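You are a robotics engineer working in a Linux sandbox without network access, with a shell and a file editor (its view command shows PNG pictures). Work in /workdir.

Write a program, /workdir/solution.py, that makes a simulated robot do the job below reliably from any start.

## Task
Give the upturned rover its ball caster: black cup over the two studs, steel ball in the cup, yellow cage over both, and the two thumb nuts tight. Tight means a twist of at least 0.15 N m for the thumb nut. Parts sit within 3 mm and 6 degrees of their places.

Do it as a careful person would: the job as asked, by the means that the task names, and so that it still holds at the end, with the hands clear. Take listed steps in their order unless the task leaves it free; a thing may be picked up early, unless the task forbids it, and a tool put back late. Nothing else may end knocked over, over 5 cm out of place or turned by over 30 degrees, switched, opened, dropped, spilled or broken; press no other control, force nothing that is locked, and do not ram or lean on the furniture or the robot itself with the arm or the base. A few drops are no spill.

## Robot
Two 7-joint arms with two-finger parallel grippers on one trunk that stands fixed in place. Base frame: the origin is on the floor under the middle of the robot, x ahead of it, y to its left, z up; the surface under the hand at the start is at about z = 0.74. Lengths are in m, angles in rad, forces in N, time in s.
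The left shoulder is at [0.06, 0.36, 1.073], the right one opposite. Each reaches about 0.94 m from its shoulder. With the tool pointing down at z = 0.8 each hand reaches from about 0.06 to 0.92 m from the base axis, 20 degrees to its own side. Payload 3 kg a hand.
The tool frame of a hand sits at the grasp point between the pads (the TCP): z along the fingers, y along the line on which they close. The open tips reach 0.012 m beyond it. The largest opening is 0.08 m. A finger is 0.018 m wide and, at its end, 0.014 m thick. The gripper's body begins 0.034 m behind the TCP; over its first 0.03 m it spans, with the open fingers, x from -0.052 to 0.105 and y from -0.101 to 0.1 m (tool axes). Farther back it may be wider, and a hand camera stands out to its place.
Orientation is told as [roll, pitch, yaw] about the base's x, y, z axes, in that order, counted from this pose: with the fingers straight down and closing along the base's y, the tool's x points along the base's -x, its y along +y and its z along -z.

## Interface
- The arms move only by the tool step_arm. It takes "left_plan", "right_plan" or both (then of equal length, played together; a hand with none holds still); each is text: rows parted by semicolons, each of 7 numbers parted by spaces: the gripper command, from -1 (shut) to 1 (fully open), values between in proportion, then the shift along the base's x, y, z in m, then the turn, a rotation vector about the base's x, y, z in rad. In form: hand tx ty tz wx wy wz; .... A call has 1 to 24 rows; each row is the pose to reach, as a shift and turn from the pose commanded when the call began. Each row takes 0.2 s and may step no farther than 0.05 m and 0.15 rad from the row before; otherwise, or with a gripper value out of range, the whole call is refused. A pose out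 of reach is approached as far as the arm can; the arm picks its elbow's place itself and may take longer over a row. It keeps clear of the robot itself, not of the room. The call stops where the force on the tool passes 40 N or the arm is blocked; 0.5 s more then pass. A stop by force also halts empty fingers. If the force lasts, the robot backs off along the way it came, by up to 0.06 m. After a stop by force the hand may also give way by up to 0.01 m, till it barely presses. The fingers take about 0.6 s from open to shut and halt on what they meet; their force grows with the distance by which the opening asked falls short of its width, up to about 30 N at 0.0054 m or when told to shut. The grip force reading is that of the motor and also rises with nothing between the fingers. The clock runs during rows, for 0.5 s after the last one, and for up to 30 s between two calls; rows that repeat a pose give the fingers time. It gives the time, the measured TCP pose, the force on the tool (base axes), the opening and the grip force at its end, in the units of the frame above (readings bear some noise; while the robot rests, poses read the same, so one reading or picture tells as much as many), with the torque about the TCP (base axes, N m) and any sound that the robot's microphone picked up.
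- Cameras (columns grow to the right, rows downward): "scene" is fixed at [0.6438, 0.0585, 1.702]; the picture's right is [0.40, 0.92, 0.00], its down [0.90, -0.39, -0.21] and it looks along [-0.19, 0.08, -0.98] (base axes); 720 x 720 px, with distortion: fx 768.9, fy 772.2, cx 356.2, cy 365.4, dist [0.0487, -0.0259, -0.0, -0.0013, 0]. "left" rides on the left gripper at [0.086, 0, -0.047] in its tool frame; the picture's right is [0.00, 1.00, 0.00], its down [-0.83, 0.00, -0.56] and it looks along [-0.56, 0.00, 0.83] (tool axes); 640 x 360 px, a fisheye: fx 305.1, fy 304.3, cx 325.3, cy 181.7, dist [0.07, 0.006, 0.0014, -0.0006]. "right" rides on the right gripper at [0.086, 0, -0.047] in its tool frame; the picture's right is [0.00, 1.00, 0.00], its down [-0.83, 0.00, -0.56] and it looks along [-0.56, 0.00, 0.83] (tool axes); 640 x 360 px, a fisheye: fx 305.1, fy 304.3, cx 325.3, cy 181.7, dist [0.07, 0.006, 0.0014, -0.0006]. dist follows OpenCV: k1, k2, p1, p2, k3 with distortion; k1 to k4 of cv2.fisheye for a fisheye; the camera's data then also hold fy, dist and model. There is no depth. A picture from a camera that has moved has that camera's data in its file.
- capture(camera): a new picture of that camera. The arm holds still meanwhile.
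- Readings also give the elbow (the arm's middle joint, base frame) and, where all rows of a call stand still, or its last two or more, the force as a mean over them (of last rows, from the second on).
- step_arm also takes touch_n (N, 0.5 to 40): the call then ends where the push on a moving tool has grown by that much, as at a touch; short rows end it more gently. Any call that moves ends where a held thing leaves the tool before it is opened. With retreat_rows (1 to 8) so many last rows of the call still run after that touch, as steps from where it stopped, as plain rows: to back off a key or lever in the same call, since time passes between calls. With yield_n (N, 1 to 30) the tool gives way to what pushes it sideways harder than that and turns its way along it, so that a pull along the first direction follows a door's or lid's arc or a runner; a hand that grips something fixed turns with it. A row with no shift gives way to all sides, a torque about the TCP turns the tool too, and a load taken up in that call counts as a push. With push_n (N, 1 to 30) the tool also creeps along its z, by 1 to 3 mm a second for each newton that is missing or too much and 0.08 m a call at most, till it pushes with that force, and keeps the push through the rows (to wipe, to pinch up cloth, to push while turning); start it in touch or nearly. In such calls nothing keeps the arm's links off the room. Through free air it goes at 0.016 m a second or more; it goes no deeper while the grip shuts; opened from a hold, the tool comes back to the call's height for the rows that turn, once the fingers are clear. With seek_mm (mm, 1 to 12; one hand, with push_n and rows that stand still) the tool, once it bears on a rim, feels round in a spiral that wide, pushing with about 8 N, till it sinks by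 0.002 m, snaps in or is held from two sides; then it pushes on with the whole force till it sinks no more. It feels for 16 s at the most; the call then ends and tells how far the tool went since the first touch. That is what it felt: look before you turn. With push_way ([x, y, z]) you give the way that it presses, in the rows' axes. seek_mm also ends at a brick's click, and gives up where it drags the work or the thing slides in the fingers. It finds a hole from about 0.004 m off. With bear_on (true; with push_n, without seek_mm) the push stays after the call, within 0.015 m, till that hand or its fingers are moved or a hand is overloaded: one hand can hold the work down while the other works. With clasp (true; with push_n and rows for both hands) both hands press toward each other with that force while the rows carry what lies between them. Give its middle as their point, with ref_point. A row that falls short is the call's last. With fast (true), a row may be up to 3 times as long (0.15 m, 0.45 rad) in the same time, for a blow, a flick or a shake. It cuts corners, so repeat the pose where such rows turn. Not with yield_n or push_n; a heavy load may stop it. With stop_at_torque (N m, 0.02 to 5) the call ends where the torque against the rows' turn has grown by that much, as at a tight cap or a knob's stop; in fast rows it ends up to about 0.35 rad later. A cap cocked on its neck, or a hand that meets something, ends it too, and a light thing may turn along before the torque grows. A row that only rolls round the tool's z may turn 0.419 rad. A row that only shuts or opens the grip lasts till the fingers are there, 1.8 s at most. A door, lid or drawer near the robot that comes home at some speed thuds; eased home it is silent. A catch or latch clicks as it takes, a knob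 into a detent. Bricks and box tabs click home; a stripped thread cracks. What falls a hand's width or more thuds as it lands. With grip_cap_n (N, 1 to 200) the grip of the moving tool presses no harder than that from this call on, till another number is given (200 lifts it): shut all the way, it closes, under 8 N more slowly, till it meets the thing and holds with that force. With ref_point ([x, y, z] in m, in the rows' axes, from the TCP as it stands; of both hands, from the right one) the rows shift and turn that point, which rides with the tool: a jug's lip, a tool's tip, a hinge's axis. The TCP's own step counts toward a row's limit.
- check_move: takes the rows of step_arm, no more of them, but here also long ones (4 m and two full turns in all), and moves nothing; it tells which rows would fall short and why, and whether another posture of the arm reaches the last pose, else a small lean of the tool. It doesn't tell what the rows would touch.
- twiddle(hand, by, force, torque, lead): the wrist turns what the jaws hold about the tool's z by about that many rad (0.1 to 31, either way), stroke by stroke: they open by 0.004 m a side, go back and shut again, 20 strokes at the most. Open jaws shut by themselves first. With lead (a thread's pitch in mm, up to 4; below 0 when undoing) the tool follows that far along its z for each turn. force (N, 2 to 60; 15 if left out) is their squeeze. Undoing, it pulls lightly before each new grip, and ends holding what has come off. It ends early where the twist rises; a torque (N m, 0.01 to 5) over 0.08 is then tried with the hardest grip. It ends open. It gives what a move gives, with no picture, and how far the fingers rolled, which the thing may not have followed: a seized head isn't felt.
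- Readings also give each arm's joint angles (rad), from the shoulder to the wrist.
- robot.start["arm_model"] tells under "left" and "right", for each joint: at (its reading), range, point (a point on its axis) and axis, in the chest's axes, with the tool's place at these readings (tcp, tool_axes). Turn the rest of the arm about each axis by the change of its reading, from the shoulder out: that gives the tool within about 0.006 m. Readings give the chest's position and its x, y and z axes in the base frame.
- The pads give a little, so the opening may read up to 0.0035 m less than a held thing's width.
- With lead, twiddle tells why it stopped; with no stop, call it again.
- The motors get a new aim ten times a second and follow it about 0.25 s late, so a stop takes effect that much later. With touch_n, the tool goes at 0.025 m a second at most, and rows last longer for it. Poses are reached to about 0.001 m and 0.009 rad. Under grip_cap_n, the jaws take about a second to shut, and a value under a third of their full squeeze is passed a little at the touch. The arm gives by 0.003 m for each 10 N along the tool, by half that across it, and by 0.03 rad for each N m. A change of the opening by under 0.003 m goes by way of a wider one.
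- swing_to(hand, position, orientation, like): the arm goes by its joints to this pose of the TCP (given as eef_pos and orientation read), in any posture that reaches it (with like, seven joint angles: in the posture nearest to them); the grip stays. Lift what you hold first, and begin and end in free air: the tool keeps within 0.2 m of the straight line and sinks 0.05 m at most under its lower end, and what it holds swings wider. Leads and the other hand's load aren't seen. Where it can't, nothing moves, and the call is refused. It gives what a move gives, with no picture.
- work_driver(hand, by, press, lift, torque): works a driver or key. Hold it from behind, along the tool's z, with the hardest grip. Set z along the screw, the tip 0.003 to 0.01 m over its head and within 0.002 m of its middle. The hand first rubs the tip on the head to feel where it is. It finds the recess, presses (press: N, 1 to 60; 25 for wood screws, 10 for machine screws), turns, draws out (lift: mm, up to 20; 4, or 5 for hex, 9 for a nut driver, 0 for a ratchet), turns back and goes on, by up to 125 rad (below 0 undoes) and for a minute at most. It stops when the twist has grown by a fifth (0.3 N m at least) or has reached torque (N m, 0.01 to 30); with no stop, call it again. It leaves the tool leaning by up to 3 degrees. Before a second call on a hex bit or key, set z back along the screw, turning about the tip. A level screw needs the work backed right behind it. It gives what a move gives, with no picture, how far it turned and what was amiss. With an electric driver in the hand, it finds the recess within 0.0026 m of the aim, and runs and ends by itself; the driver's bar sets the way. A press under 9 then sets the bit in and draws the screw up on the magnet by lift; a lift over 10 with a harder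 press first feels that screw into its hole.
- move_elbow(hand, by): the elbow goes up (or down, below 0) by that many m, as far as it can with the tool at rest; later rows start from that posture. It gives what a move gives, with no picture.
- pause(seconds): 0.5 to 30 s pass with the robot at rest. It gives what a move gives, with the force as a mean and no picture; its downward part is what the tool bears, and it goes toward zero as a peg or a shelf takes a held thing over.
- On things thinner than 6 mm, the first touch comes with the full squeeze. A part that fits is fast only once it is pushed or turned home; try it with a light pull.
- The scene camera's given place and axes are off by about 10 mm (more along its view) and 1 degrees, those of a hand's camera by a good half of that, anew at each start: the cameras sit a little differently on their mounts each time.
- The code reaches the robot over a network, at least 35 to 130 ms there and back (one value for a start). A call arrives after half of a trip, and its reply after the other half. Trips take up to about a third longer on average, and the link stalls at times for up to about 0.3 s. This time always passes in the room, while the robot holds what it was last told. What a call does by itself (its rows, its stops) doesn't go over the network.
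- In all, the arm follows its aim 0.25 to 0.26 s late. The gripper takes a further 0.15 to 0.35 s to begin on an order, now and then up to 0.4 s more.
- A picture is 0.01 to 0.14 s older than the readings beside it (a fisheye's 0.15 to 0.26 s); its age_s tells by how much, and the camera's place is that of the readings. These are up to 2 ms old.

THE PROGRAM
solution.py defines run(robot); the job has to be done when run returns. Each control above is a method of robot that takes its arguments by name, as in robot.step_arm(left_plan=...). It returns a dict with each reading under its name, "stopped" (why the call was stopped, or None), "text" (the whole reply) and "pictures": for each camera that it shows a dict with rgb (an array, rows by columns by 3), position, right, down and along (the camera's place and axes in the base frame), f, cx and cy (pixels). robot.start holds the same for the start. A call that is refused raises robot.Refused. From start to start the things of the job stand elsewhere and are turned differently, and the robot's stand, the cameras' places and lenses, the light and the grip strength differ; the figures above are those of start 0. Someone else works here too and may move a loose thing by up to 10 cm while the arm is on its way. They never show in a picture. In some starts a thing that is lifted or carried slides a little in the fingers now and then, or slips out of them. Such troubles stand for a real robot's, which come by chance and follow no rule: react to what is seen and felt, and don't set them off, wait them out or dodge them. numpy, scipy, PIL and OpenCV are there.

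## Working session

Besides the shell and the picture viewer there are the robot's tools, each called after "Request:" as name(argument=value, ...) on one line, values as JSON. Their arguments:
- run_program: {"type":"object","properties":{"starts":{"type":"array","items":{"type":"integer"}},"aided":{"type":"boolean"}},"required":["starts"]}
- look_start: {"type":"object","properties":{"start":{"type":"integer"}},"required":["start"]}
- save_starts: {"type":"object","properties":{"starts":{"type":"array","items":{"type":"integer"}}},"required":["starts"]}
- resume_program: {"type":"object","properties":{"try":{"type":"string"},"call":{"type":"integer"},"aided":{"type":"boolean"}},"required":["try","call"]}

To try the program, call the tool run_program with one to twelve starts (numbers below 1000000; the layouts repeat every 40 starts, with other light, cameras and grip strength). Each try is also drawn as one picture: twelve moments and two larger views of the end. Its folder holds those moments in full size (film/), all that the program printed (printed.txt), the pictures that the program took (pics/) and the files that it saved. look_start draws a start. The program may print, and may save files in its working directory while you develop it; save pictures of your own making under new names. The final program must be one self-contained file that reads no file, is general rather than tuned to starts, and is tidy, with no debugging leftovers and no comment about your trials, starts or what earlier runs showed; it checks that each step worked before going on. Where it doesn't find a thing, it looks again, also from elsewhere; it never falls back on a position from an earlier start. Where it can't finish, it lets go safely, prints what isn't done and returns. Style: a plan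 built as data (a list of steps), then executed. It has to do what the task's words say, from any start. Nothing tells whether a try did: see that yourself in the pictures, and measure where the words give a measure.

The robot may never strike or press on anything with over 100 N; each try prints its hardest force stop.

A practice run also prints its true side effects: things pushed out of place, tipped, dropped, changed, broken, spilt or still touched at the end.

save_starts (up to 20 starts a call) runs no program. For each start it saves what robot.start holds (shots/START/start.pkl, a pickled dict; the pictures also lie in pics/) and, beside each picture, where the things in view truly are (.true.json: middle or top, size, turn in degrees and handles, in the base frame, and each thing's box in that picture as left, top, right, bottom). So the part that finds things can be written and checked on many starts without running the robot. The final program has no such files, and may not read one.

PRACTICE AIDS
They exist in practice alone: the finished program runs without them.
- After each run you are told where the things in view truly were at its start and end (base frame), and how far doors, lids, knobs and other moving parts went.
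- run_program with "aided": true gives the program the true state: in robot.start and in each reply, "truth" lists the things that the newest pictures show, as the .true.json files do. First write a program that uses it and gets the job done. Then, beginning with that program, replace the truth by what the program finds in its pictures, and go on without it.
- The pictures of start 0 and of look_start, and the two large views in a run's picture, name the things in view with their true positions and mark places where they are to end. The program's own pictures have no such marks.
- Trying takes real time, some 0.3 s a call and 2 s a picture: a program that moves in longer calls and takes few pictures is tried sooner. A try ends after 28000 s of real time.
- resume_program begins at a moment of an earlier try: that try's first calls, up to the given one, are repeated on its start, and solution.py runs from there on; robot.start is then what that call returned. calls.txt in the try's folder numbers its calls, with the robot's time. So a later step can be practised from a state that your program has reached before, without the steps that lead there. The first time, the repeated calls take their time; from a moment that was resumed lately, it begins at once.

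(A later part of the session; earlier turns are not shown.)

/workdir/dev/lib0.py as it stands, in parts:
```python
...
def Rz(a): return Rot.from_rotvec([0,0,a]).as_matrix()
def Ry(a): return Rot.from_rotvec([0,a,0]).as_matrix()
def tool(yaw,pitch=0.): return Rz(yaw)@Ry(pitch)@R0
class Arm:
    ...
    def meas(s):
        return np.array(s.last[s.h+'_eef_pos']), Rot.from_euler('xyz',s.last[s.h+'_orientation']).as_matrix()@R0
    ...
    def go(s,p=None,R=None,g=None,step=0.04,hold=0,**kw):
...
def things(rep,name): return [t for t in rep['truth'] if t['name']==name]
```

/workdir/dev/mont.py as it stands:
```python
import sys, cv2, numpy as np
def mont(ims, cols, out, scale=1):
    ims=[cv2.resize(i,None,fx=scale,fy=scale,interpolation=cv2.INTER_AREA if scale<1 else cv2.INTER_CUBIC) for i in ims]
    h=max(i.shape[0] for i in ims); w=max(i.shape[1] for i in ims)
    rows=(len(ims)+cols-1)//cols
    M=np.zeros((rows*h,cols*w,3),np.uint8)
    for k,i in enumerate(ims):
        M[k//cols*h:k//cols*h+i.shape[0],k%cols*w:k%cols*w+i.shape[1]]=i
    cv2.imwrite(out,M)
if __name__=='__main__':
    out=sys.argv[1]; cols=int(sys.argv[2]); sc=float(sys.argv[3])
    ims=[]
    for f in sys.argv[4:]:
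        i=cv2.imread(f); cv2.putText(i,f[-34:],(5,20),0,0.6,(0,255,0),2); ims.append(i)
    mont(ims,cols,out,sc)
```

```bash
cd /workdir; python3 - <<'E'
import cv2,sys
sys.path.insert(0,'dev')
from mont import mont
P='runs/004_start0/pics/'
def c(n,x,y,w=300,h=150): return cv2.imread(P+n+'_left.png')[y:y+h,x:x+w]
mont([c('004',175,30),c('006',175,130),c('012',175,20),c('014',175,130),c('041',150,130),c('014',200,0),c('039',170,70),c('022',175,130)],2,'dev/m1.png',3.2)
E
```

```text
(no output)
```

View /workdir/dev/m1.png

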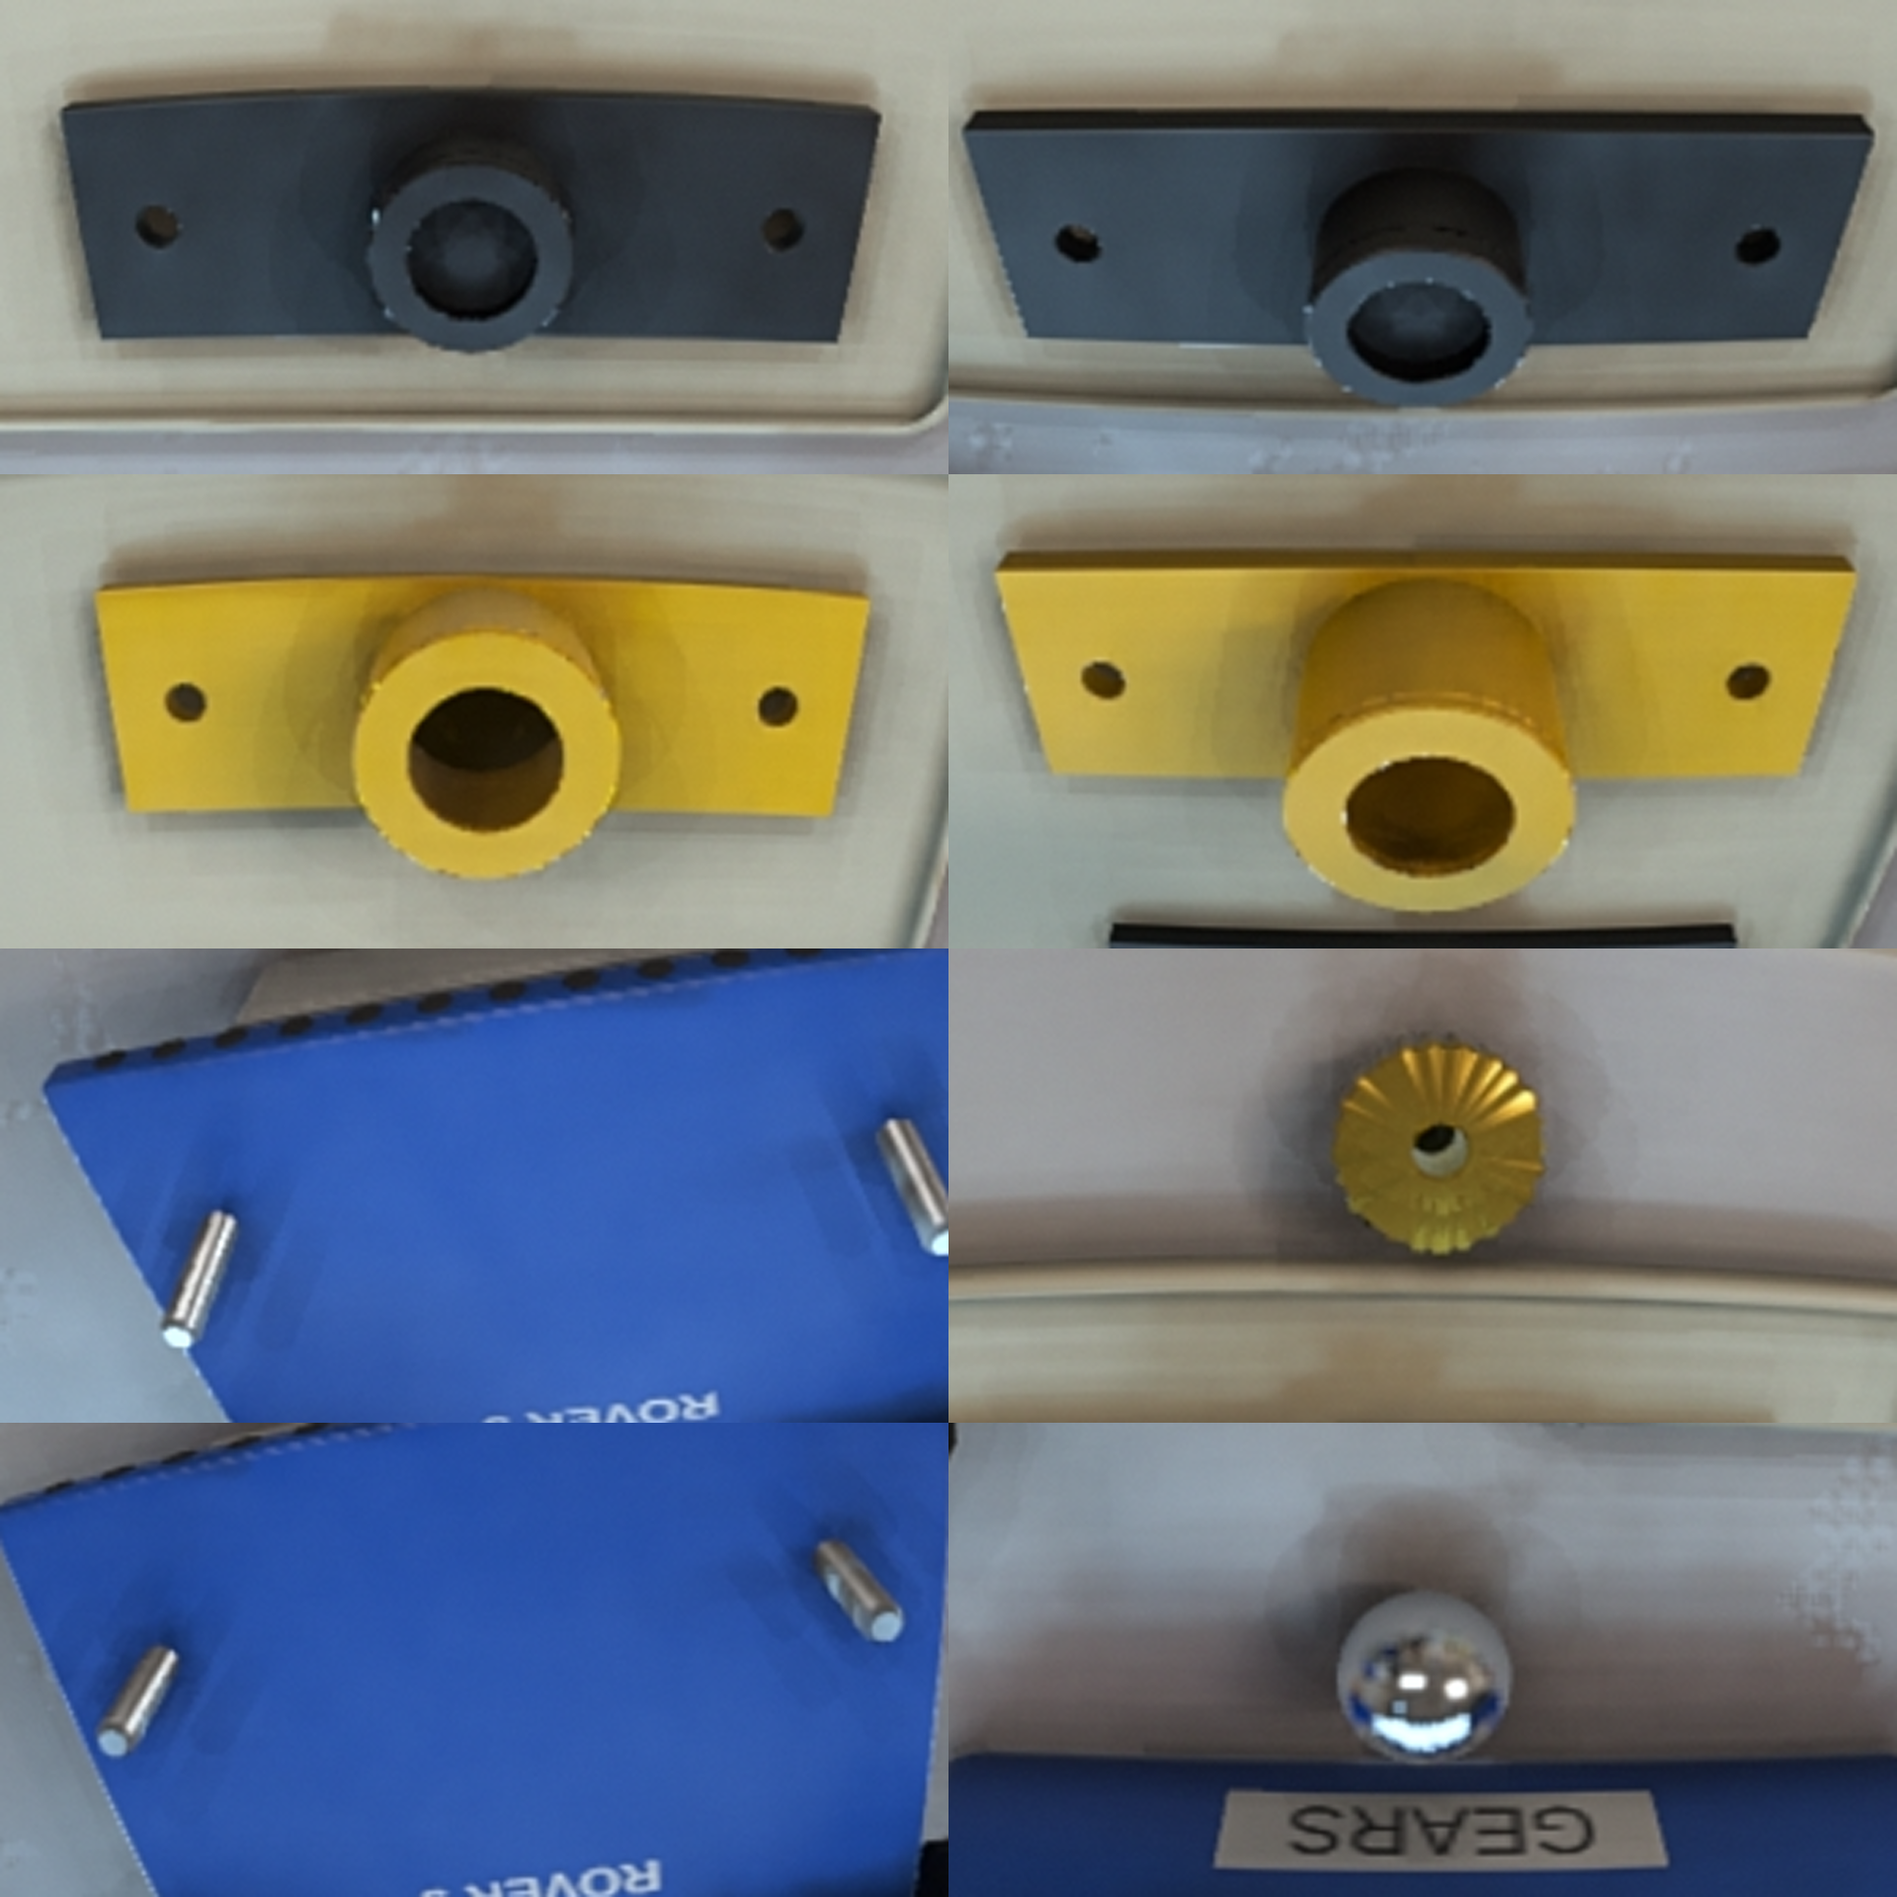

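```bash
cd /workdir; cat > dev/ba0.py <<'E'
import pickle,numpy as np,cv2
from scipy.spatial.transform import Rotation as Rot
from scipy.optimize import least_squares
np.set_printoptions(precision=4,suppress=True,linewidth=200)
S=pickle.load(open('runs/004_start0/shots.pkl','rb'))
names=['004','006','008','012','014','016','020','022','025','028','031','033','037','039','041','043','046','048','051']
V={n:s[1] for n,s in zip(names,S)}
def proj(p,X,m):
    C=np.array([p['right'],p['down'],p['along']]).T
    q=Rot.from_rotvec(m[3:]).as_matrix().T@(C.T@(X-p['position'])-m[:3])
    r=np.hypot(q[0],q[1]); th=np.arctan2(r,q[2]); k=p['dist']
    td=th*(1+k[0]*th**2+k[1]*th**4+k[2]*th**6+k[3]*th**8)
    return np.array([p['cx']+p['f']*td*q[0]/r,p['cy']+p['fy']*td*q[1]/r])
z=lambda x,y,ox,oy:((x+.5)/3.2-.5+ox,(y+.5)/3.2-.5+oy)
O={'cA':{'037':(208,37),'039':(168,98),'041':(164,173),'043':(187,237),'046':(217,250),'048':(291,285),'051':(226,59)},
'cB':{'039':(471,46),'041':(476,126),'043':(454,203),'046':(363,37),'048':(233,60),'051':(458,217)},
'sA':{'039':z(115,322,170,70),'041':z(180,392,150,130),'043':(227,305),'046':(268,284),'048':(333,297),'051':(216,166)},
'sB':{'039':z(897,205,170,70),'041':(450,223),'043':(427,284),'046':(404,141),'048':(308,123),'051':(408,265)},
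'h1':{'004':z(160,228,175,30),'006':z(131,246,175,130),'008':(233,152),'012':(252,216),'014':(250,297),'016':(130,238)},
'h2':{'004':z(792,231,175,30),'006':z(818,247,175,130),'008':(387,292),'012':(398,216),'014':(400,297),'016':(266,328)},
'cuptop':{'004':z(477,262,175,30),'006':z(476,334,175,130),'008':(325,267)},
'cupc':{'004':z(62,112,175,30),'006':z(15,130,175,130)},
'cupc2':{'004':z(103,342,175,30),'006':z(80,340,175,130),'008':(171,157)},
'g1':{'012':z(188,231,175,20),'014':z(156,208,175,130),'016':(240,140),'028':(226,196),'031':(223,287),'033':(123,219)},
'g2':{'012':z(787,235,175,20),'014':z(809,210,175,130),'016':(385,278),'028':(391,197),'031':(382,288),'033':(281,326)},
'cagetop':{'012':z(492,288,175,20),'014':z(488,345,175,130),'016':(326,275)},
'nut':{'014':z(497,204,200,0),'016':(471,165),'031':(324,211),'033':(326,243)},
'mot1':{'039':(244,265),'037':(257,180)},
'back':{'048':(566,165),'046':(491,250)},
}
del O['back']
K=list(O)
def res(x):
    r=[x[:3]/0.005*.3,x[3:6]/0.01*.3]
    for i,k in enumerate(K):
        for n,u in O[k].items(): r.append(proj(V[n],x[6+3*i:9+3*i],x[:6])-u)
    r.append([(x[6+3*K.index('nut')+2]-0.753)/0.0003])
    return np.concatenate(r)
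x0=np.r_[np.zeros(6),np.concatenate([[0.6,0.0 if k in('cA','cB','sA','sB','mot1') else .35,0.76] for k in K])]
s=least_squares(res,x0,loss='soft_l1')
print(s.x[:6],np.sqrt(np.mean(s.fun**2)))
a=np.radians(-80); Rz=Rot.from_rotvec([0,0,a]).as_matrix()
for i,k in enumerate(K):
    X=s.x[6+3*i:9+3*i]; print(k,X,Rz.T@(X-[0.606,0.011,0.74]))
E
python3 dev/ba0.py
cat > dev/truth.py <<'E'
import json,numpy as np
def truth(s):
    T={}
    for c in ['scene','left','right']:
        for t in json.load(open(f'/workdir/shots/{s}/pics/000_{c}.true.json'))['things']:
            T[(t['name'],tuple(t['centre']))]=t
    return list(T.values())
E
python3 - <<'E'
import sys; sys.path.insert(0,'/workdir/dev')
from truth import *
for s in range(40):
    T=truth(s); r=[t for t in T if t['name']=='upturned rover'][0]
    a=np.radians(r['yaw']); R=np.array([[np.cos(a),-np.sin(a)],[np.sin(a),np.cos(a)]])
    st=[np.array(r['centre'][:2])+R@[x,-0.058] for x in(-.05,0,.05)]
    dl=lambda p:np.hypot(p[0]-.06,p[1]-.36); dr=lambda p:np.hypot(p[0]-.06,p[1]+.36)
    o=f"{s:2d} studs L "+' '.join('%.3f'%dl(p) for p in st)+' R '+' '.join('%.3f'%dr(p) for p in st)
    for n in ['caster cup','steel ball','caster cage','thumb nut']:
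        for t in T:
            if t['name']==n: o+=f" | {n.split()[1]} {dl(t['centre']):.2f}/{dr(t['centre']):.2f}"
    print(o)
E
```

```text
[-0.0024 -0.0078  0.0033 -0.0077  0.015  -0.0036] 1.063042420799224
cA [ 0.5352 -0.0742  0.7898] [ 0.0717 -0.0845  0.0498]
cB [0.5099 0.0637 0.7902] [-0.0686 -0.0855  0.0502]
sA [ 0.5601 -0.0506  0.8146] [ 0.0527 -0.0559  0.0746]
sB [0.5415 0.05   0.815 ] [-0.0496 -0.0567  0.075 ]
h1 [0.6387 0.2976 0.7503] [-0.2766  0.082   0.0103]
h2 [0.6387 0.401  0.7503] [-0.3784  0.0999  0.0103]
cuptop [0.6392 0.3491 0.7665] [-0.3272  0.0914  0.0265]
cupc [0.6189 0.2832 0.7487] [-0.2658  0.06    0.0087]
cupc2 [0.6592 0.2839 0.7499] [-0.2595  0.0998  0.0099]
g1 [0.5487 0.2977 0.7509] [-0.2923 -0.0066  0.0109]
g2 [0.5487 0.4011 0.7507] [-0.3941  0.0113  0.0107]
cagetop [0.5489 0.3495 0.7796] [-0.3433  0.0025  0.0396]
nut [0.4841 0.3597 0.753 ] [-0.3646 -0.0595  0.013 ]
mot1 [ 0.644  -0.0505  0.7958] [0.0671 0.0267 0.0558]
 0 studs L 0.571 0.607 0.644 R 0.632 0.608 0.587 | cup 0.58/0.92 | ball 0.69/0.84 | cage 0.49/0.86 | nut 0.42/0.84 | nut 0.51/0.69
 1 studs L 0.670 0.699 0.730 R 0.626 0.599 0.576 | cup 0.65/0.95 | ball 0.62/0.83 | cage 0.56/0.89 | nut 0.47/0.86 | nut 0.74/0.84
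 2 studs L 0.651 0.675 0.701 R 0.636 0.604 0.574 | cup 0.64/0.88 | ball 0.55/0.64 | cage 0.55/0.81 | nut 0.72/0.97 | nut 0.71/0.93
 3 studs L 0.698 0.669 0.641 R 0.658 0.609 0.561 | cup 0.60/0.80 | ball 0.54/0.66 | cage 0.51/0.74 | nut 0.66/0.87 | nut 0.49/0.61
 4 studs L 0.675 0.706 0.740 R 0.516 0.563 0.610 | cup 0.62/0.84 | ball 0.77/0.72 | cage 0.53/0.74 | nut 0.64/0.70 | nut 0.51/0.61
 5 studs L 0.876 0.847 0.821 R 0.677 0.694 0.714 | cup 0.64/0.88 | ball 0.72/0.73 | cage 0.55/0.81 | nut 0.71/0.92 | nut 0.46/0.82
 6 studs L 0.867 0.904 0.942 R 0.738 0.787 0.837 | cup 0.78/1.02 | ball 0.74/0.81 | cage 0.69/0.96 | nut 0.86/1.08 | nut 0.69/0.88
 7 studs L 0.705 0.730 0.756 R 0.718 0.692 0.669 | cup 0.63/0.96 | ball 0.64/0.86 | cage 0.56/0.87 | nut 0.65/0.75 | nut 0.61/0.68
 8 studs L 0.883 0.840 0.798 R 0.690 0.685 0.684 | cup 0.63/0.82 | ball 0.73/0.86 | cage 0.56/0.78 | nut 0.49/0.75 | nut 0.79/0.78
 9 studs L 0.916 0.921 0.928 R 0.701 0.742 0.785 | cup 0.74/0.88 | ball 0.73/0.73 | cage 0.66/0.85 | nut 0.84/0.96 | nut 0.61/0.72
10 studs L 0.917 0.884 0.852 R 0.699 0.707 0.719 | cup 0.66/0.81 | ball 0.64/0.57 | cage 0.57/0.75 | nut 0.73/0.52 | nut 0.72/0.66
11 studs L 0.708 0.757 0.807 R 0.564 0.578 0.595 | cup 0.65/0.84 | ball 0.71/0.94 | cage 0.60/0.77 | nut 0.52/0.67 | nut 0.74/0.89
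12 studs L 1.003 0.971 0.940 R 0.855 0.860 0.867 | cup 0.81/0.99 | ball 0.71/0.83 | cage 0.72/0.91 | nut 0.79/0.89 | nut 0.82/0.82
13 studs L 0.765 0.795 0.827 R 0.661 0.641 0.625 | cup 0.77/0.86 | ball 0.80/0.83 | cage 0.67/0.81 | nut 0.73/0.72 | nut 0.61/0.70
14 studs L 0.911 0.947 0.984 R 0.698 0.748 0.798 | cup 0.79/0.99 | ball 0.77/0.76 | cage 0.71/0.92 | nut 0.89/0.85 | nut 0.69/0.73
15 studs L 0.812 0.763 0.714 R 0.692 0.673 0.656 | cup 0.65/0.84 | ball 0.70/0.93 | cage 0.59/0.75 | nut 0.73/0.91 | nut 0.51/0.69
16 studs L 0.853 0.814 0.777 R 0.656 0.661 0.670 | cup 0.71/0.91 | ball 0.47/0.72 | cage 0.60/0.84 | nut 0.65/0.63 | nut 0.70/0.69
17 studs L 0.765 0.807 0.850 R 0.598 0.595 0.596 | cup 0.66/0.91 | ball 0.56/0.77 | cage 0.57/0.86 | nut 0.65/0.72 | nut 0.75/0.75
18 studs L 0.690 0.667 0.647 R 0.621 0.571 0.522 | cup 0.61/0.81 | ball 0.67/0.76 | cage 0.52/0.75 | nut 0.49/0.61 | nut 0.42/0.76
19 studs L 0.792 0.742 0.692 R 0.800 0.774 0.750 | cup 0.65/0.93 | ball 0.75/1.01 | cage 0.53/0.80 | nut 0.67/0.84 | nut 0.72/0.89
20 studs L 0.820 0.857 0.896 R 0.689 0.683 0.681 | cup 0.78/0.92 | ball 0.62/0.76 | cage 0.69/0.85 | nut 0.74/0.63 | nut 0.58/0.80
21 studs L 0.651 0.683 0.718 R 0.607 0.583 0.563 | cup 0.51/0.83 | ball 0.53/0.69 | cage 0.66/0.89 | nut 0.61/0.53 | nut 0.59/0.79
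22 studs L 0.706 0.748 0.791 R 0.521 0.563 0.605 | cup 0.60/0.86 | ball 0.71/0.77 | cage 0.50/0.78 | nut 0.47/0.64 | nut 0.43/0.84
23 studs L 0.830 0.810 0.793 R 0.696 0.723 0.752 | cup 0.70/1.00 | ball 0.72/0.87 | cage 0.61/0.91 | nut 0.53/0.91 | nut 0.48/0.80
24 studs L 0.809 0.766 0.724 R 0.736 0.691 0.647 | cup 0.69/0.91 | ball 0.78/0.95 | cage 0.60/0.83 | nut 0.55/0.76 | nut 0.67/0.67
25 studs L 0.654 0.688 0.723 R 0.663 0.643 0.626 | cup 0.60/0.91 | ball 0.57/0.64 | cage 0.51/0.86 | nut 0.68/0.96 | nut 0.50/0.76
26 studs L 0.841 0.791 0.741 R 0.746 0.719 0.695 | cup 0.67/0.87 | ball 0.76/0.80 | cage 0.58/0.84 | nut 0.76/1.02 | nut 0.65/0.76
27 studs L 0.826 0.794 0.763 R 0.777 0.727 0.678 | cup 0.77/0.96 | ball 0.77/0.87 | cage 0.68/0.89 | nut 0.62/0.73 | nut 0.67/0.69
28 studs L 0.753 0.772 0.793 R 0.758 0.730 0.703 | cup 0.71/0.94 | ball 0.81/0.98 | cage 0.62/0.88 | nut 0.72/0.87 | nut 0.70/0.67
29 studs L 0.646 0.666 0.690 R 0.684 0.651 0.620 | cup 0.63/0.91 | ball 0.47/0.81 | cage 0.57/0.87 | nut 0.55/0.65 | nut 0.58/0.61
30 studs L 0.816 0.780 0.746 R 0.669 0.679 0.693 | cup 0.64/0.86 | ball 0.72/0.76 | cage 0.55/0.81 | nut 0.73/0.87 | nut 0.49/0.72
31 studs L 0.881 0.917 0.954 R 0.667 0.716 0.766 | cup 0.74/0.93 | ball 0.76/0.77 | cage 0.66/0.87 | nut 0.73/0.71 | nut 0.64/0.66
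32 studs L 0.851 0.824 0.798 R 0.765 0.715 0.665 | cup 0.73/0.90 | ball 0.83/0.93 | cage 0.66/0.85 | nut 0.69/0.69 | nut 0.59/0.78
33 studs L 0.824 0.777 0.729 R 0.739 0.700 0.663 | cup 0.66/0.89 | ball 0.68/0.70 | cage 0.58/0.84 | nut 0.77/0.90 | nut 0.76/0.97
34 studs L 0.807 0.788 0.771 R 0.616 0.645 0.677 | cup 0.55/0.83 | ball 0.53/0.73 | cage 0.42/0.77 | nut 0.67/0.86 | nut 0.66/0.70
35 studs L 0.778 0.728 0.678 R 0.732 0.706 0.683 | cup 0.61/0.85 | ball 0.71/0.99 | cage 0.54/0.85 | nut 0.72/0.87 | nut 0.50/0.70
36 studs L 0.738 0.776 0.816 R 0.587 0.633 0.680 | cup 0.63/0.91 | ball 0.66/0.74 | cage 0.55/0.84 | nut 0.72/0.88 | nut 0.47/0.84
37 studs L 0.662 0.695 0.731 R 0.616 0.594 0.575 | cup 0.87/0.78 | ball 0.68/0.79 | cage 0.60/0.85 | nut 0.70/0.93 | nut 0.54/0.75
38 studs L 0.739 0.781 0.824 R 0.651 0.695 0.741 | cup 0.71/1.00 | ball 0.56/0.74 | cage 0.62/0.94 | nut 0.77/0.86 | nut 0.62/0.76
39 studs L 0.922 0.898 0.876 R 0.789 0.806 0.826 | cup 0.71/0.99 | ball 0.80/1.04 | cage 0.62/0.93 | nut 0.74/0.84 | nut 0.73/0.77
```

```bash
cd /workdir; cat > dev/dims.py <<'E'
import pickle,numpy as np,cv2,sys
from scipy.spatial.transform import Rotation as Rot
from scipy.optimize import least_squares
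np.set_printoptions(precision=4,suppress=True,linewidth=200)
S=pickle.load(open('runs/004_start0/shots.pkl','rb'))
names=['004','006','008','012','014','016','020','022','025','028','031','033','037','039','041','043','046','048','051']
V={n:s[1] for n,s in zip(names,S)}
def cam(p,m):
    C=np.array([p['right'],p['down'],p['along']]).T
    return p['position']+C@m[:3],C@Rot.from_rotvec(m[3:6]).as_matrix()
def proj(p,X,m):
    o,C=cam(p,m); q=(X-o)@C
    r=np.hypot(q[:,0],q[:,1]); th=np.arctan2(r,q[:,2]); k=p['dist']
    td=th*(1+k[0]*th**2+k[1]*th**4+k[2]*th**6+k[3]*th**8)*(1+m[6])
    return np.c_[p['cx']+m[7]+p['f']*td*q[:,0]/r,p['cy']+m[8]+p['fy']*td*q[:,1]/r]
P=dict(rx=.5508,ry=-.0003,rz=.79,ra=np.radians(100+0),rw=.070,rf=.029,rb=.131,s=.0518,sr=.003,sh=.025,
 ux=.6387,uy=.3493,uz=.745,ua=np.pi/2,gx=.5487,gy=.3494,gz=.745,ga=np.pi/2,L=.066,W=.021,ut=.005,gt=.005,uhr=.0035,ghr=.0035,hs=.0518,uR=.0155,ur=.010,uH=.022,gR=.0195,gr=.0115,gH=.035,gL=.066,gW=.021)
P['ra']=np.radians(-80)
def line(a,b,n):
    t=((np.arange(n)+.5)/n)[:,None]; a=np.array(a);b=np.array(b); return a+t*(b-a),np.tile((b-a)/np.linalg.norm(b-a),(n,1))
def circ(c,r,n):
    a=np.arange(n)*2*np.pi/n; return np.array(c)+r*np.c_[np.cos(a),np.sin(a),0*a],np.c_[-np.sin(a),np.cos(a),0*a]
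def model(k,P,e):
    G=[]
    if k=='r':
        w,f,b=P['rw'],P['rf'],P['rb']
        G.append((*line([-w,-f,0],[w,-f,0],40),np.full(40,e[1]>-f)))
        G.append((*line([w,-f,0],[w,.05,0],25),np.full(25,e[0]<w)))
        G.append((*line([-w,-f,0],[-w,.05,0],25),np.full(25,e[0]>-w)))
        G.append((*line([-.01,b,0],[.01,b,0],8),np.full(8,True)))
        for sx in(-1,1):
            c=np.array([sx*P['s'],0,0]); d=e-c; d[2]=0; d/=np.linalg.norm(d); n=np.array([-d[1],d[0],0])
            for sg in(-1,1): G.append((*line(c+sg*n*P['sr']+[0,0,.002],c+sg*n*P['sr']+[0,0,.021],10),np.full(10,True)))
            X,T=circ(c+[0,0,P['sh']],.0022,16); G.append((X,T,(X-c)@d<-.001))
            X,T=circ(c,P['sr'],16); G.append((X,T,(X-c)@d>.001))
    else:
        L,W=(P['L'],P['W']) if k=='u' else (P['gL'],P['gW']); t=P[k+'t']
        for sg in(-1,1):
            for x0,x1 in((-L+.003,-.03),(.03,L-.003)):
                G.append((*line([x0,sg*W,t],[x1,sg*W,t],12),np.full(12,e[1]*sg<W)))
                G.append((*line([x0,sg*W,0],[x1,sg*W,0],12),np.full(12,e[1]*sg>W+.04)))
            G.append((*line([sg*L,-W+.002,t],[sg*L,W-.002,t],14),np.full(14,e[0]*sg<L)))
            X,T=circ([sg*P['hs'],0,t],P[k+'hr'],16); G.append((X,T,np.full(16,True)))
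        X,T=circ([0,0,P[k+'H']],P[k+'R'],32); G.append((X,T,X[:,:2]@e[:2]<0))
        X,T=circ([0,0,P[k+'H']],P[k+'r'],32); G.append((X,T,np.full(32,True)))
    return [np.concatenate(z) for z in zip(*G)]
use={'r':['037','039','041','043','046','048','051'],'u':['004','006','008','012','014','016','028'],'g':['012','014','016','028','031','033','008']}
def world(k,P):
    return np.array([P[k+'x'],P[k+'y'],P[k+'z']]),Rot.from_rotvec([0,0,P[k+'a']]).as_matrix()
fixed=['uz','gz']
K=[k for k in P if k not in fixed]
m=np.array([-0.0024,-0.0078,0.0033,-0.0077,0.015,-0.0036,0,0,0])
free_int=len(sys.argv)>1
for it,rng in enumerate([4,3,2,1.5,1.5,1.5]):
    obs=[]
    for k in use:
        o,R=world(k,P)
        for n in use[k]:
            p=V[n]; e=(cam(p,m)[0]-o)@R
            X,T,vis=model(k,P,e); u=proj(p,X@R.T+o,m); t=proj(p,(X+1e-4*T)@R.T+o,m)-u
            nn=np.c_[-t[:,1],t[:,0]]/np.linalg.norm(t,axis=1)[:,None]
            vis=vis&(u[:,0]>5)&(u[:,0]<635)&(u[:,1]>5)&(u[:,1]<355)&~((u[:,1]>295)&(abs(abs(u[:,0]-325)-160)<55))
            d=np.arange(-rng-1,rng+1.01,.25)
            g=(u[:,None]+d[None,:,None]*nn[:,None]).astype(np.float32)
            pr=cv2.remap(p['rgb'].astype(np.float32),g[...,0],g[...,1],cv2.INTER_CUBIC)
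            D=np.linalg.norm(pr[:,6:]-pr[:,:-6],axis=2); dd=d[3:-3]
            j=D.argmax(1); ok=vis&(j>0)&(j<len(dd)-1)&(D.max(1)>15)
            j=np.clip(j,1,len(dd)-2); i=np.arange(len(j)); a,b,c=D[i,j-1],D[i,j],D[i,j+1]
            off=dd[j]+.25*.5*(a-c)/np.minimum(a-2*b+c,-1e-6)
            obs.append((k,n,e,ok,(u+off[:,None]*nn)[ok],nn[ok]))
    x0=np.r_[m,[P[k] for k in K]]
    def res(x):
        Q=dict(P,**dict(zip(K,x[9:]))); r=[x[6:9]*([1,.01,.01] if free_int else [1e5,1e2,1e2])]
        for k,n,e,ok,u,nn in obs:
            o,R=world(k,Q); X=model(k,Q,e.copy())[0][ok]
            r.append(((proj(V[n],X@R.T+o,x[:9])-u)*nn).sum(1))
        return np.concatenate(r)
    s=least_squares(res,x0,loss='cauchy',f_scale=.4,x_scale='jac',max_nfev=15)
    m=s.x[:9]; P.update(zip(K,s.x[9:])); print(it,len(s.fun),np.median(abs(s.fun))*1.48,m)
print({k:round(float(v)*1000,2) for k,v in P.items()})
ims=[]
for n in ['004','008','014','016','039','041','046','051']:
    im=cv2.resize(V[n]['rgb'][...,::-1],None,fx=2,fy=2,interpolation=cv2.INTER_CUBIC)
    for k,nn_,e,ok,u,nn in obs:
        if nn_==n:
            o,R=world(k,P); X=model(k,P,e)[0][ok]
            for q in proj(V[n],X@R.T+o,m): im[int(round(q[1]*2+.5)),int(round(q[0]*2+.5))]=(0,0,255)
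    ims.append(im[:,200:1100])
sys.path.insert(0,'dev'); from mont import mont; mont(ims,2,'dev/m1.png')
pickle.dump((m,P),open('dev/dims.pkl','wb'))
E
python3 dev/dims.py x; python3 dev/dims.py
```

```text
0 2604 1.4102750378102167 [-0.0024 -0.0078  0.0033 -0.0077  0.015  -0.0036  0.      0.      0.    ]
1 2514 1.3123782034218312 [-0.0024 -0.0078  0.0033 -0.0077  0.015  -0.0036  0.      0.      0.    ]
2 2308 1.143430534526711 [-0.0024 -0.0078  0.0033 -0.0077  0.015  -0.0036  0.      0.      0.    ]
3 2052 0.9998890306055278 [-0.0024 -0.0078  0.0033 -0.0077  0.015  -0.0036  0.      0.      0.    ]
4 2052 0.9998890306055278 [-0.0024 -0.0078  0.0033 -0.0077  0.015  -0.0036  0.      0.      0.    ]
5 2052 0.9998890306055278 [-0.0024 -0.0078  0.0033 -0.0077  0.015  -0.0036  0.      0.      0.    ]
{'rx': 550.8, 'ry': -0.3, 'rz': 790.0, 'ra': -1396.26, 'rw': 70.0, 'rf': 29.0, 'rb': 131.0, 's': 51.8, 'sr': 3.0, 'sh': 25.0, 'ux': 638.7, 'uy': 349.3, 'uz': 745.0, 'ua': 1570.8, 'gx': 548.7, 'gy': 349.4, 'gz': 745.0, 'ga': 1570.8, 'L': 66.0, 'W': 21.0, 'ut': 5.0, 'gt': 5.0, 'uhr': 3.5, 'ghr': 3.5, 'hs': 51.8, 'uR': 15.5, 'ur': 10.0, 'uH': 22.0, 'gR': 19.5, 'gr': 11.5, 'gH': 35.0, 'gL': 66.0, 'gW': 21.0}
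0 2604 1.4102750378102167 [-0.0024 -0.0078  0.0033 -0.0077  0.015  -0.0036  0.      0.      0.    ]
1 2514 1.3123782034218312 [-0.0024 -0.0078  0.0033 -0.0077  0.015  -0.0036  0.      0.      0.    ]
2 2308 1.143430534526711 [-0.0024 -0.0078  0.0033 -0.0077  0.015  -0.0036  0.      0.      0.    ]
3 2052 0.9998890306055278 [-0.0024 -0.0078  0.0033 -0.0077  0.015  -0.0036  0.      0.      0.    ]
4 2052 0.9998890306055278 [-0.0024 -0.0078  0.0033 -0.0077  0.015  -0.0036  0.      0.      0.    ]
5 2052 0.9998890306055278 [-0.0024 -0.0078  0.0033 -0.0077  0.015  -0.0036  0.      0.      0.    ]
{'rx': 550.8, 'ry': -0.3, 'rz': 790.0, 'ra': -1396.26, 'rw': 70.0, 'rf': 29.0, 'rb': 131.0, 's': 51.8, 'sr': 3.0, 'sh': 25.0, 'ux': 638.7, 'uy': 349.3, 'uz': 745.0, 'ua': 1570.8, 'gx': 548.7, 'gy': 349.4, 'gz': 745.0, 'ga': 1570.8, 'L': 66.0, 'W': 21.0, 'ut': 5.0, 'gt': 5.0, 'uhr': 3.5, 'ghr': 3.5, 'hs': 51.8, 'uR': 15.5, 'ur': 10.0, 'uH': 22.0, 'gR': 19.5, 'gr': 11.5, 'gH': 35.0, 'gL': 66.0, 'gW': 21.0}
```

```bash
cd /workdir; python3 - <<'E'
s=open('dev/dims.py').read()
s=s.replace("""    s=least_squares(res,x0,loss='cauchy',f_scale=.4,x_scale='jac',max_nfev=15)
    m=s.x[:9]; P.update(zip(K,s.x[9:])); print(it,len(s.fun),np.median(abs(s.fun))*1.48,m)""",
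"""    x=x0.copy(); r=res(x); J=np.array([(res(x+1e-6*e)-r)/1e-6 for e in np.eye(len(x))]).T; dx=0*x
    for _ in range(8):
        rr=r+J@dx; w=1/(1+(rr/(rng/4))**2); w[:3]=1
        dx=-np.linalg.solve(J.T@(w[:,None]*J)+1e-3*np.eye(len(x)),J.T@(w*r))
    x+=dx; rr=res(x)
    m=x[:9]; P.update(zip(K,x[9:])); print(it,len(rr),np.median(abs(rr))*1.48,m)
    if it==5:
        i=3
        for k,n,e,ok,u,nn in obs: print(k,n,ok.sum(),round(np.median(abs(rr[i:i+ok.sum()]))*1.48,2),end='; '); i+=ok.sum()""")
open('dev/dims.py','w').write(s)
E
python3 dev/dims.py x; python3 dev/dims.py
```

```text
0 2604 0.5910045018852426 [-0.0021 -0.0085  0.0021 -0.0051  0.0078 -0.0029  0.0082 -1.337  -1.7287]
1 2584 0.5568678860528314 [-0.002  -0.0084  0.002  -0.0057  0.0074 -0.0031  0.0085 -1.2898 -1.4007]
2 2580 0.5123090479226282 [-0.002  -0.0085  0.0018 -0.0062  0.0069 -0.0029  0.0099 -1.401  -1.4417]
3 2526 0.47743985530612937 [-0.0021 -0.0086  0.0018 -0.0051  0.007  -0.003   0.0104 -1.3221 -1.9302]
4 2514 0.4777337168344734 [-0.0021 -0.0086  0.0018 -0.004   0.0081 -0.0031  0.0101 -0.9515 -2.2746]
5 2504 0.46904932422020124 [-0.0021 -0.0086  0.0018 -0.0036  0.008  -0.0032  0.0103 -0.9192 -2.4813]
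r 037 102 0.83; r 039 93 1.13; r 041 100 0.81; r 043 98 0.56; r 046 87 0.55; r 048 127 0.42; r 051 86 0.49; u 004 131 0.43; u 006 153 0.34; u 008 110 0.25; u 012 149 1.23; u 014 156 0.7; u 016 95 0.25; u 028 154 0.24; g 012 123 0.81; g 014 156 0.7; g 016 104 0.36; g 028 156 0.3; g 031 151 0.27; g 033 109 0.61; g 008 61 0.36; {'rx': 551.27, 'ry': -0.71, 'rz': 789.95, 'ra': -1390.2, 'rw': 70.29, 'rf': 30.12, 'rb': 132.05, 's': 51.77, 'sr': 2.31, 'sh': 23.95, 'ux': 638.55, 'uy': 348.99, 'uz': 745.0, 'ua': 1569.04, 'gx': 548.86, 'gy': 349.02, 'gz': 745.0, 'ga': 1569.29, 'L': 65.24, 'W': 20.66, 'ut': 5.55, 'gt': 5.9, 'uhr': 3.51, 'ghr': 3.58, 'hs': 51.67, 'uR': 14.75, 'ur': 9.38, 'uH': 23.61, 'gR': 18.94, 'gr': 11.22, 'gH': 35.96, 'gL': 65.5, 'gW': 20.37}
0 2604 0.6167770831231829 [-0.0021 -0.008   0.0033 -0.0082  0.0124 -0.0032  0.     -0.     -0.0001]
1 2572 0.5732712264657694 [-0.002  -0.0079  0.0032 -0.0073  0.0118 -0.0037  0.      0.     -0.0001]
2 2589 0.5375635806093524 [-0.002  -0.0079  0.0032 -0.0073  0.0116 -0.0037  0.      0.     -0.0001]
3 2550 0.51707379752073 [-0.0019 -0.0079  0.0032 -0.0073  0.0113 -0.0037  0.      0.     -0.    ]
4 2533 0.5096259930101359 [-0.0019 -0.0079  0.0032 -0.0072  0.0113 -0.0038  0.      0.     -0.0001]
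5 2530 0.5062232985766845 [-0.0019 -0.0079  0.0033 -0.0073  0.0113 -0.0038  0.      0.     -0.0001]
r 037 98 0.91; r 039 100 1.14; r 041 100 0.85; r 043 108 0.47; r 046 92 0.49; r 048 127 0.34; r 051 88 0.4; u 004 131 0.41; u 006 154 0.35; u 008 112 0.26; u 012 145 1.46; u 014 156 0.78; u 016 95 0.18; u 028 155 0.24; g 012 131 1.0; g 014 155 0.79; g 016 104 0.4; g 028 155 0.37; g 031 151 0.41; g 033 109 0.51; g 008 61 0.51; {'rx': 551.22, 'ry': -0.53, 'rz': 790.19, 'ra': -1389.09, 'rw': 70.29, 'rf': 29.93, 'rb': 132.39, 's': 51.57, 'sr': 2.45, 'sh': 23.98, 'ux': 638.56, 'uy': 349.13, 'uz': 745.0, 'ua': 1569.83, 'gx': 548.83, 'gy': 349.19, 'gz': 745.0, 'ga': 1569.88, 'L': 65.36, 'W': 20.59, 'ut': 5.63, 'gt': 5.96, 'uhr': 3.53, 'ghr': 3.57, 'hs': 51.74, 'uR': 14.76, 'ur': 9.36, 'uH': 23.74, 'gR': 18.83, 'gr': 11.13, 'gH': 36.07, 'gL': 65.61, 'gW': 20.36}
```

```bash
cd /workdir; cat dev/lib0.py > solution.py; cat >> solution.py <<'E'
def run(robot):
    L=Arm(robot,'left'); Rr=Arm(robot,'right')
    st=robot.start
    shots=[]
    def snap(tag):
        r=robot.capture(camera='left'); L.last=r if 'left_eef_pos' in r else L.last
        shots.append((tag,r['pictures']['left'],L.meas(),r.get('truth')))
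        p=r['pictures']['left']; t,R=L.meas()
        print(tag,r.get('t'),np.round(t-L.p,4), L.last['left_orientation'], p['position'],p['along'],p['right'],np.round(R.T@(p['position']-t),4))
        return r
    Rr.go([0.45,-0.45,1.1])
    for tgt,R in [([0.86,-0.36,0.82],tool(0)),([0.87,-0.36,0.82],tool(0)),([0.92,-0.36,0.753],tool(0)),([0.92,-0.36,0.753],tool(0,-0.4)),([0.92,-0.36,0.753],Ry(-0.4)@tool(3.14)),([0.92,-0.36,0.753],Ry(-0.4)@tool(-3.14))]:
        w=Rot.from_matrix(R@Rr.R.T).as_rotvec()
        r=robot.check_move(right_plan=' '.join('%.4f'%v for v in [1,*(tgt-Rr.p),*w])); print(tgt,{k:v for k,v in r.items()})
    ro=things(st,'upturned rover')[0]; c=np.array(ro['centre']); a=np.radians(ro['yaw'])
    sm=c+Rz(a)@np.array([0,-0.055,0])
    first=True
    q=np.array([0.595,0.35])
    for dx,dy,z,yaw,pi in [(0.04,0,0.88,0,0),(0.04,0,0.82,0,0),(-0.03,0,0.82,0,0),(0,0,0.85,0.9,0),(0,0,0.85,-1.0,0),(0.0,0,0.86,0,0.5),(0.0,0,0.86,1.6,0.4),(0,0,0.85,2.8,0)]:
        L.go([*(q+(Rz(yaw)@[dx,dy,0])[:2]),z],tool(yaw,pi))
        if first:
            print(snap('x')['text']); robot.pause(seconds=0.5); snap('x'); robot.pause(seconds=0.5); snap('x'); first=False
        else: snap('x')
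        robot.pause(seconds=1.0); snap('parts')
    L.go([*q,0.95],tool(0))
    for dx,z,yaw,pi in [(0.05,0.95,0,0),(0.03,0.88,0,0),(0.,0.86,0,0),(0.02,0.84,0.17,0),(0,0.87,-0.8,0),(0,0.87,-1.5,0),(0,0.87,0.8,0),(0,0.87,0,0.5),(0,0.88,0,-0.3),(0,0.88,1.7,0.4),(0,0.87,3.1,0)]:
        L.go([*(sm[:2]+(Rz(yaw)@[dx,0,0])[:2]),z],tool(yaw,pi)); robot.pause(seconds=1.0); snap('rover')
    pickle.dump(shots,open('shots.pkl','wb'))
E
```

```text
(no output)
```

Request:
run_program(starts=[0], aided=true)

```text
start 0: the program ran to its end; ended at 81 s after 77 calls; force stops 0; side effects: none; picture: runs/005_start0/film.png
truly, at the start (base frame, m): upturned rover middle [0.606, 0.011, 0.787], turned -80.0 degrees; caster cup middle [0.638, 0.35, 0.757], turned -90.0 degrees; steel ball middle [0.719, 0.167, 0.753], turned -4.0 degrees; caster cage middle [0.548, 0.35, 0.763], turned -90.0 degrees; thumb nut middle [0.483, 0.36, 0.746], turned -106.0 degrees; thumb nut middle [0.524, 0.154, 0.746], turned -86.0 degrees; caster parts board middle [0.59, 0.31, 0.745], turned -90.0 degrees; model wheel middle [0.794, -0.05, 0.755], turned -58.0 degrees; nine-hole beam middle [0.76, -0.21, 0.745], turned -28.0 degrees; wheels tray middle [0.82, -0.05, 0.76], turned -90.0 degrees; model wheel middle [0.846, -0.11, 0.755], turned -62.0 degrees
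truly, at the end (base frame, m): upturned rover middle [0.606, 0.011, 0.787], turned -80.0 degrees; caster cup middle [0.638, 0.35, 0.757], turned -90.0 degrees; steel ball middle [0.719, 0.167, 0.753], turned -4.0 degrees; caster cage middle [0.548, 0.35, 0.763], turned -90.0 degrees; thumb nut middle [0.483, 0.36, 0.746], turned -106.0 degrees; thumb nut middle [0.524, 0.154, 0.746], turned -86.0 degrees; model wheel middle [0.794, -0.05, 0.755], turned -58.0 degrees; thirty-six-tooth gear middle [0.78, 0.111, 0.747], turned -78.0 degrees; wheels tray middle [0.82, -0.05, 0.76], turned -90.0 degrees; twenty-four-tooth gear middle [0.78, 0.17, 0.747], turned -50.0 degrees; model wheel middle [0.846, 0.01, 0.755], turned -52.0 degrees; nine-hole beam middle [0.76, -0.21, 0.745], turned -28.0 degrees; gears tray middle [0.81, 0.17, 0.76], turned -90.0 degrees; caster parts board middle [0.59, 0.31, 0.745], turned -90.0 degrees; model wheel middle [0.846, -0.11, 0.755], turned -62.0 degrees; forty-tooth gear middle [0.78, 0.229, 0.747], turned -126.0 degrees
13] [ 0.0856 -0.     -0.0478]
x None [0.0003 0.0003 0.0001] [-0.003, 0.399, 1.601] [0.5975 0.289  0.9369] [-0.0046  0.1959 -0.9806] [-0.9995 -0.0307 -0.0014] [ 0.0864 -0.0005 -0.0469]
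parts None [0.0003 0.0003 0.0001] [-0.003, 0.399, 1.601] [0.5974 0.2891 0.9368] [-0.0045  0.1959 -0.9806] [-9.996e-01 -2.790e-02 -9.000e-04] [ 0.0862 -0.0004 -0.0469]
x None [ 0.      0.002  -0.0003] [0.005, 0.0, 2.801] [0.676  0.3231 0.897 ] [-0.5326  0.1838 -0.8262] [-0.3334 -0.9428  0.0052] [ 0.086   0.0004 -0.0473]
parts None [ 0.      0.002  -0.0003] [0.005, 0.0, 2.801] [0.676 0.323 0.897] [-0.5326  0.1838 -0.8262] [-0.3333 -0.9428  0.0052] [ 0.086   0.0005 -0.0473]
rover None [-0.0009 -0.0002 -0.0011] [0.003, 0.002, 0.003] [5.154e-01 8.000e-04 9.969e-01] [ 5.616e-01  2.000e-04 -8.275e-01] [-0.0021  1.     -0.0013] [ 0.0856 -0.     -0.0478]
rover None [ 0.0001 -0.0001 -0.0009] [0.0, 0.0, 0.002] [4.967e-01 7.000e-04 9.264e-01] [ 5.615e-01  2.000e-04 -8.275e-01] [-0.0019  1.     -0.0011] [ 0.0852 -0.0004 -0.0473]
rover None [-0.0006 -0.0013  0.0002] [-0.002, 0.0, 0.002] [ 4.663e-01 -5.000e-04  9.074e-01] [ 5.613e-01  6.000e-04 -8.276e-01] [-2.3e-03  1.0e+00 -8.0e-04] [ 0.0849 -0.0005 -0.0472]
rover None [ 0.0003 -0.      0.0004] [0.002, 0.002, 0.176] [ 0.4872 -0.0104  0.8878] [ 0.5524  0.0988 -0.8277] [-0.1729  0.985   0.0022] [ 0.086  -0.0001 -0.0472]
rover None [-0.0001 -0.0002 -0.0003] [0.002, -0.002, -0.805] [0.4923 0.0622 0.9168] [ 0.393  -0.4034 -0.8263] [0.7175 0.6965 0.0012] [ 0.085  -0.0004 -0.0473]
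rover None [ 0.0001  0.0001 -0.0003] [0.003, 0.003, -1.501] [0.5457 0.0864 0.9173] [ 0.0429 -0.5592 -0.8279] [0.9973 0.0736 0.002 ] [ 0.0853 -0.0001 -0.0473]
rover None [-0.0001  0.0003 -0.0004] [-0.002, 0.0, 0.801] [ 0.492  -0.0602  0.917 ] [ 0.394   0.4013 -0.8269] [-0.7148  0.6993 -0.0011] [ 0.086  -0.0003 -0.0474]
rover None [-0.0002  0.0002 -0.0004] [-0.002, 0.498, -0.005] [0.4994 0.0011 0.9519] [ 1.002e-01 -9.000e-04 -9.949e-01] [ 4.e-04  1.e+00 -8.e-04] [ 0.0852 -0.0009 -0.0474]
rover None [-0.      0.0003 -0.0004] [0.002, -0.298, 0.0] [0.4565 0.001  0.8995] [ 0.7802  0.001  -0.6254] [4.0e-04 1.0e+00 2.1e-03] [ 0.0853 -0.0006 -0.047 ]
rover None [-0.      0.0002 -0.0004] [0.0, 0.396, 1.702] [ 0.5599 -0.0596  0.9564] [-0.0245  0.1981 -0.9798] [-9.920e-01 -1.259e-01 -6.000e-04] [ 0.0866 -0.     -0.047 ]
rover None [-0.0005  0.0006  0.0057] [0.073, 0.227, 2.323] [ 0.6042 -0.0492  0.941 ] [-0.2926  0.2222 -0.9301] [-0.7402 -0.6684  0.0732] [ 0.0863 -0.0002 -0.0472]
```

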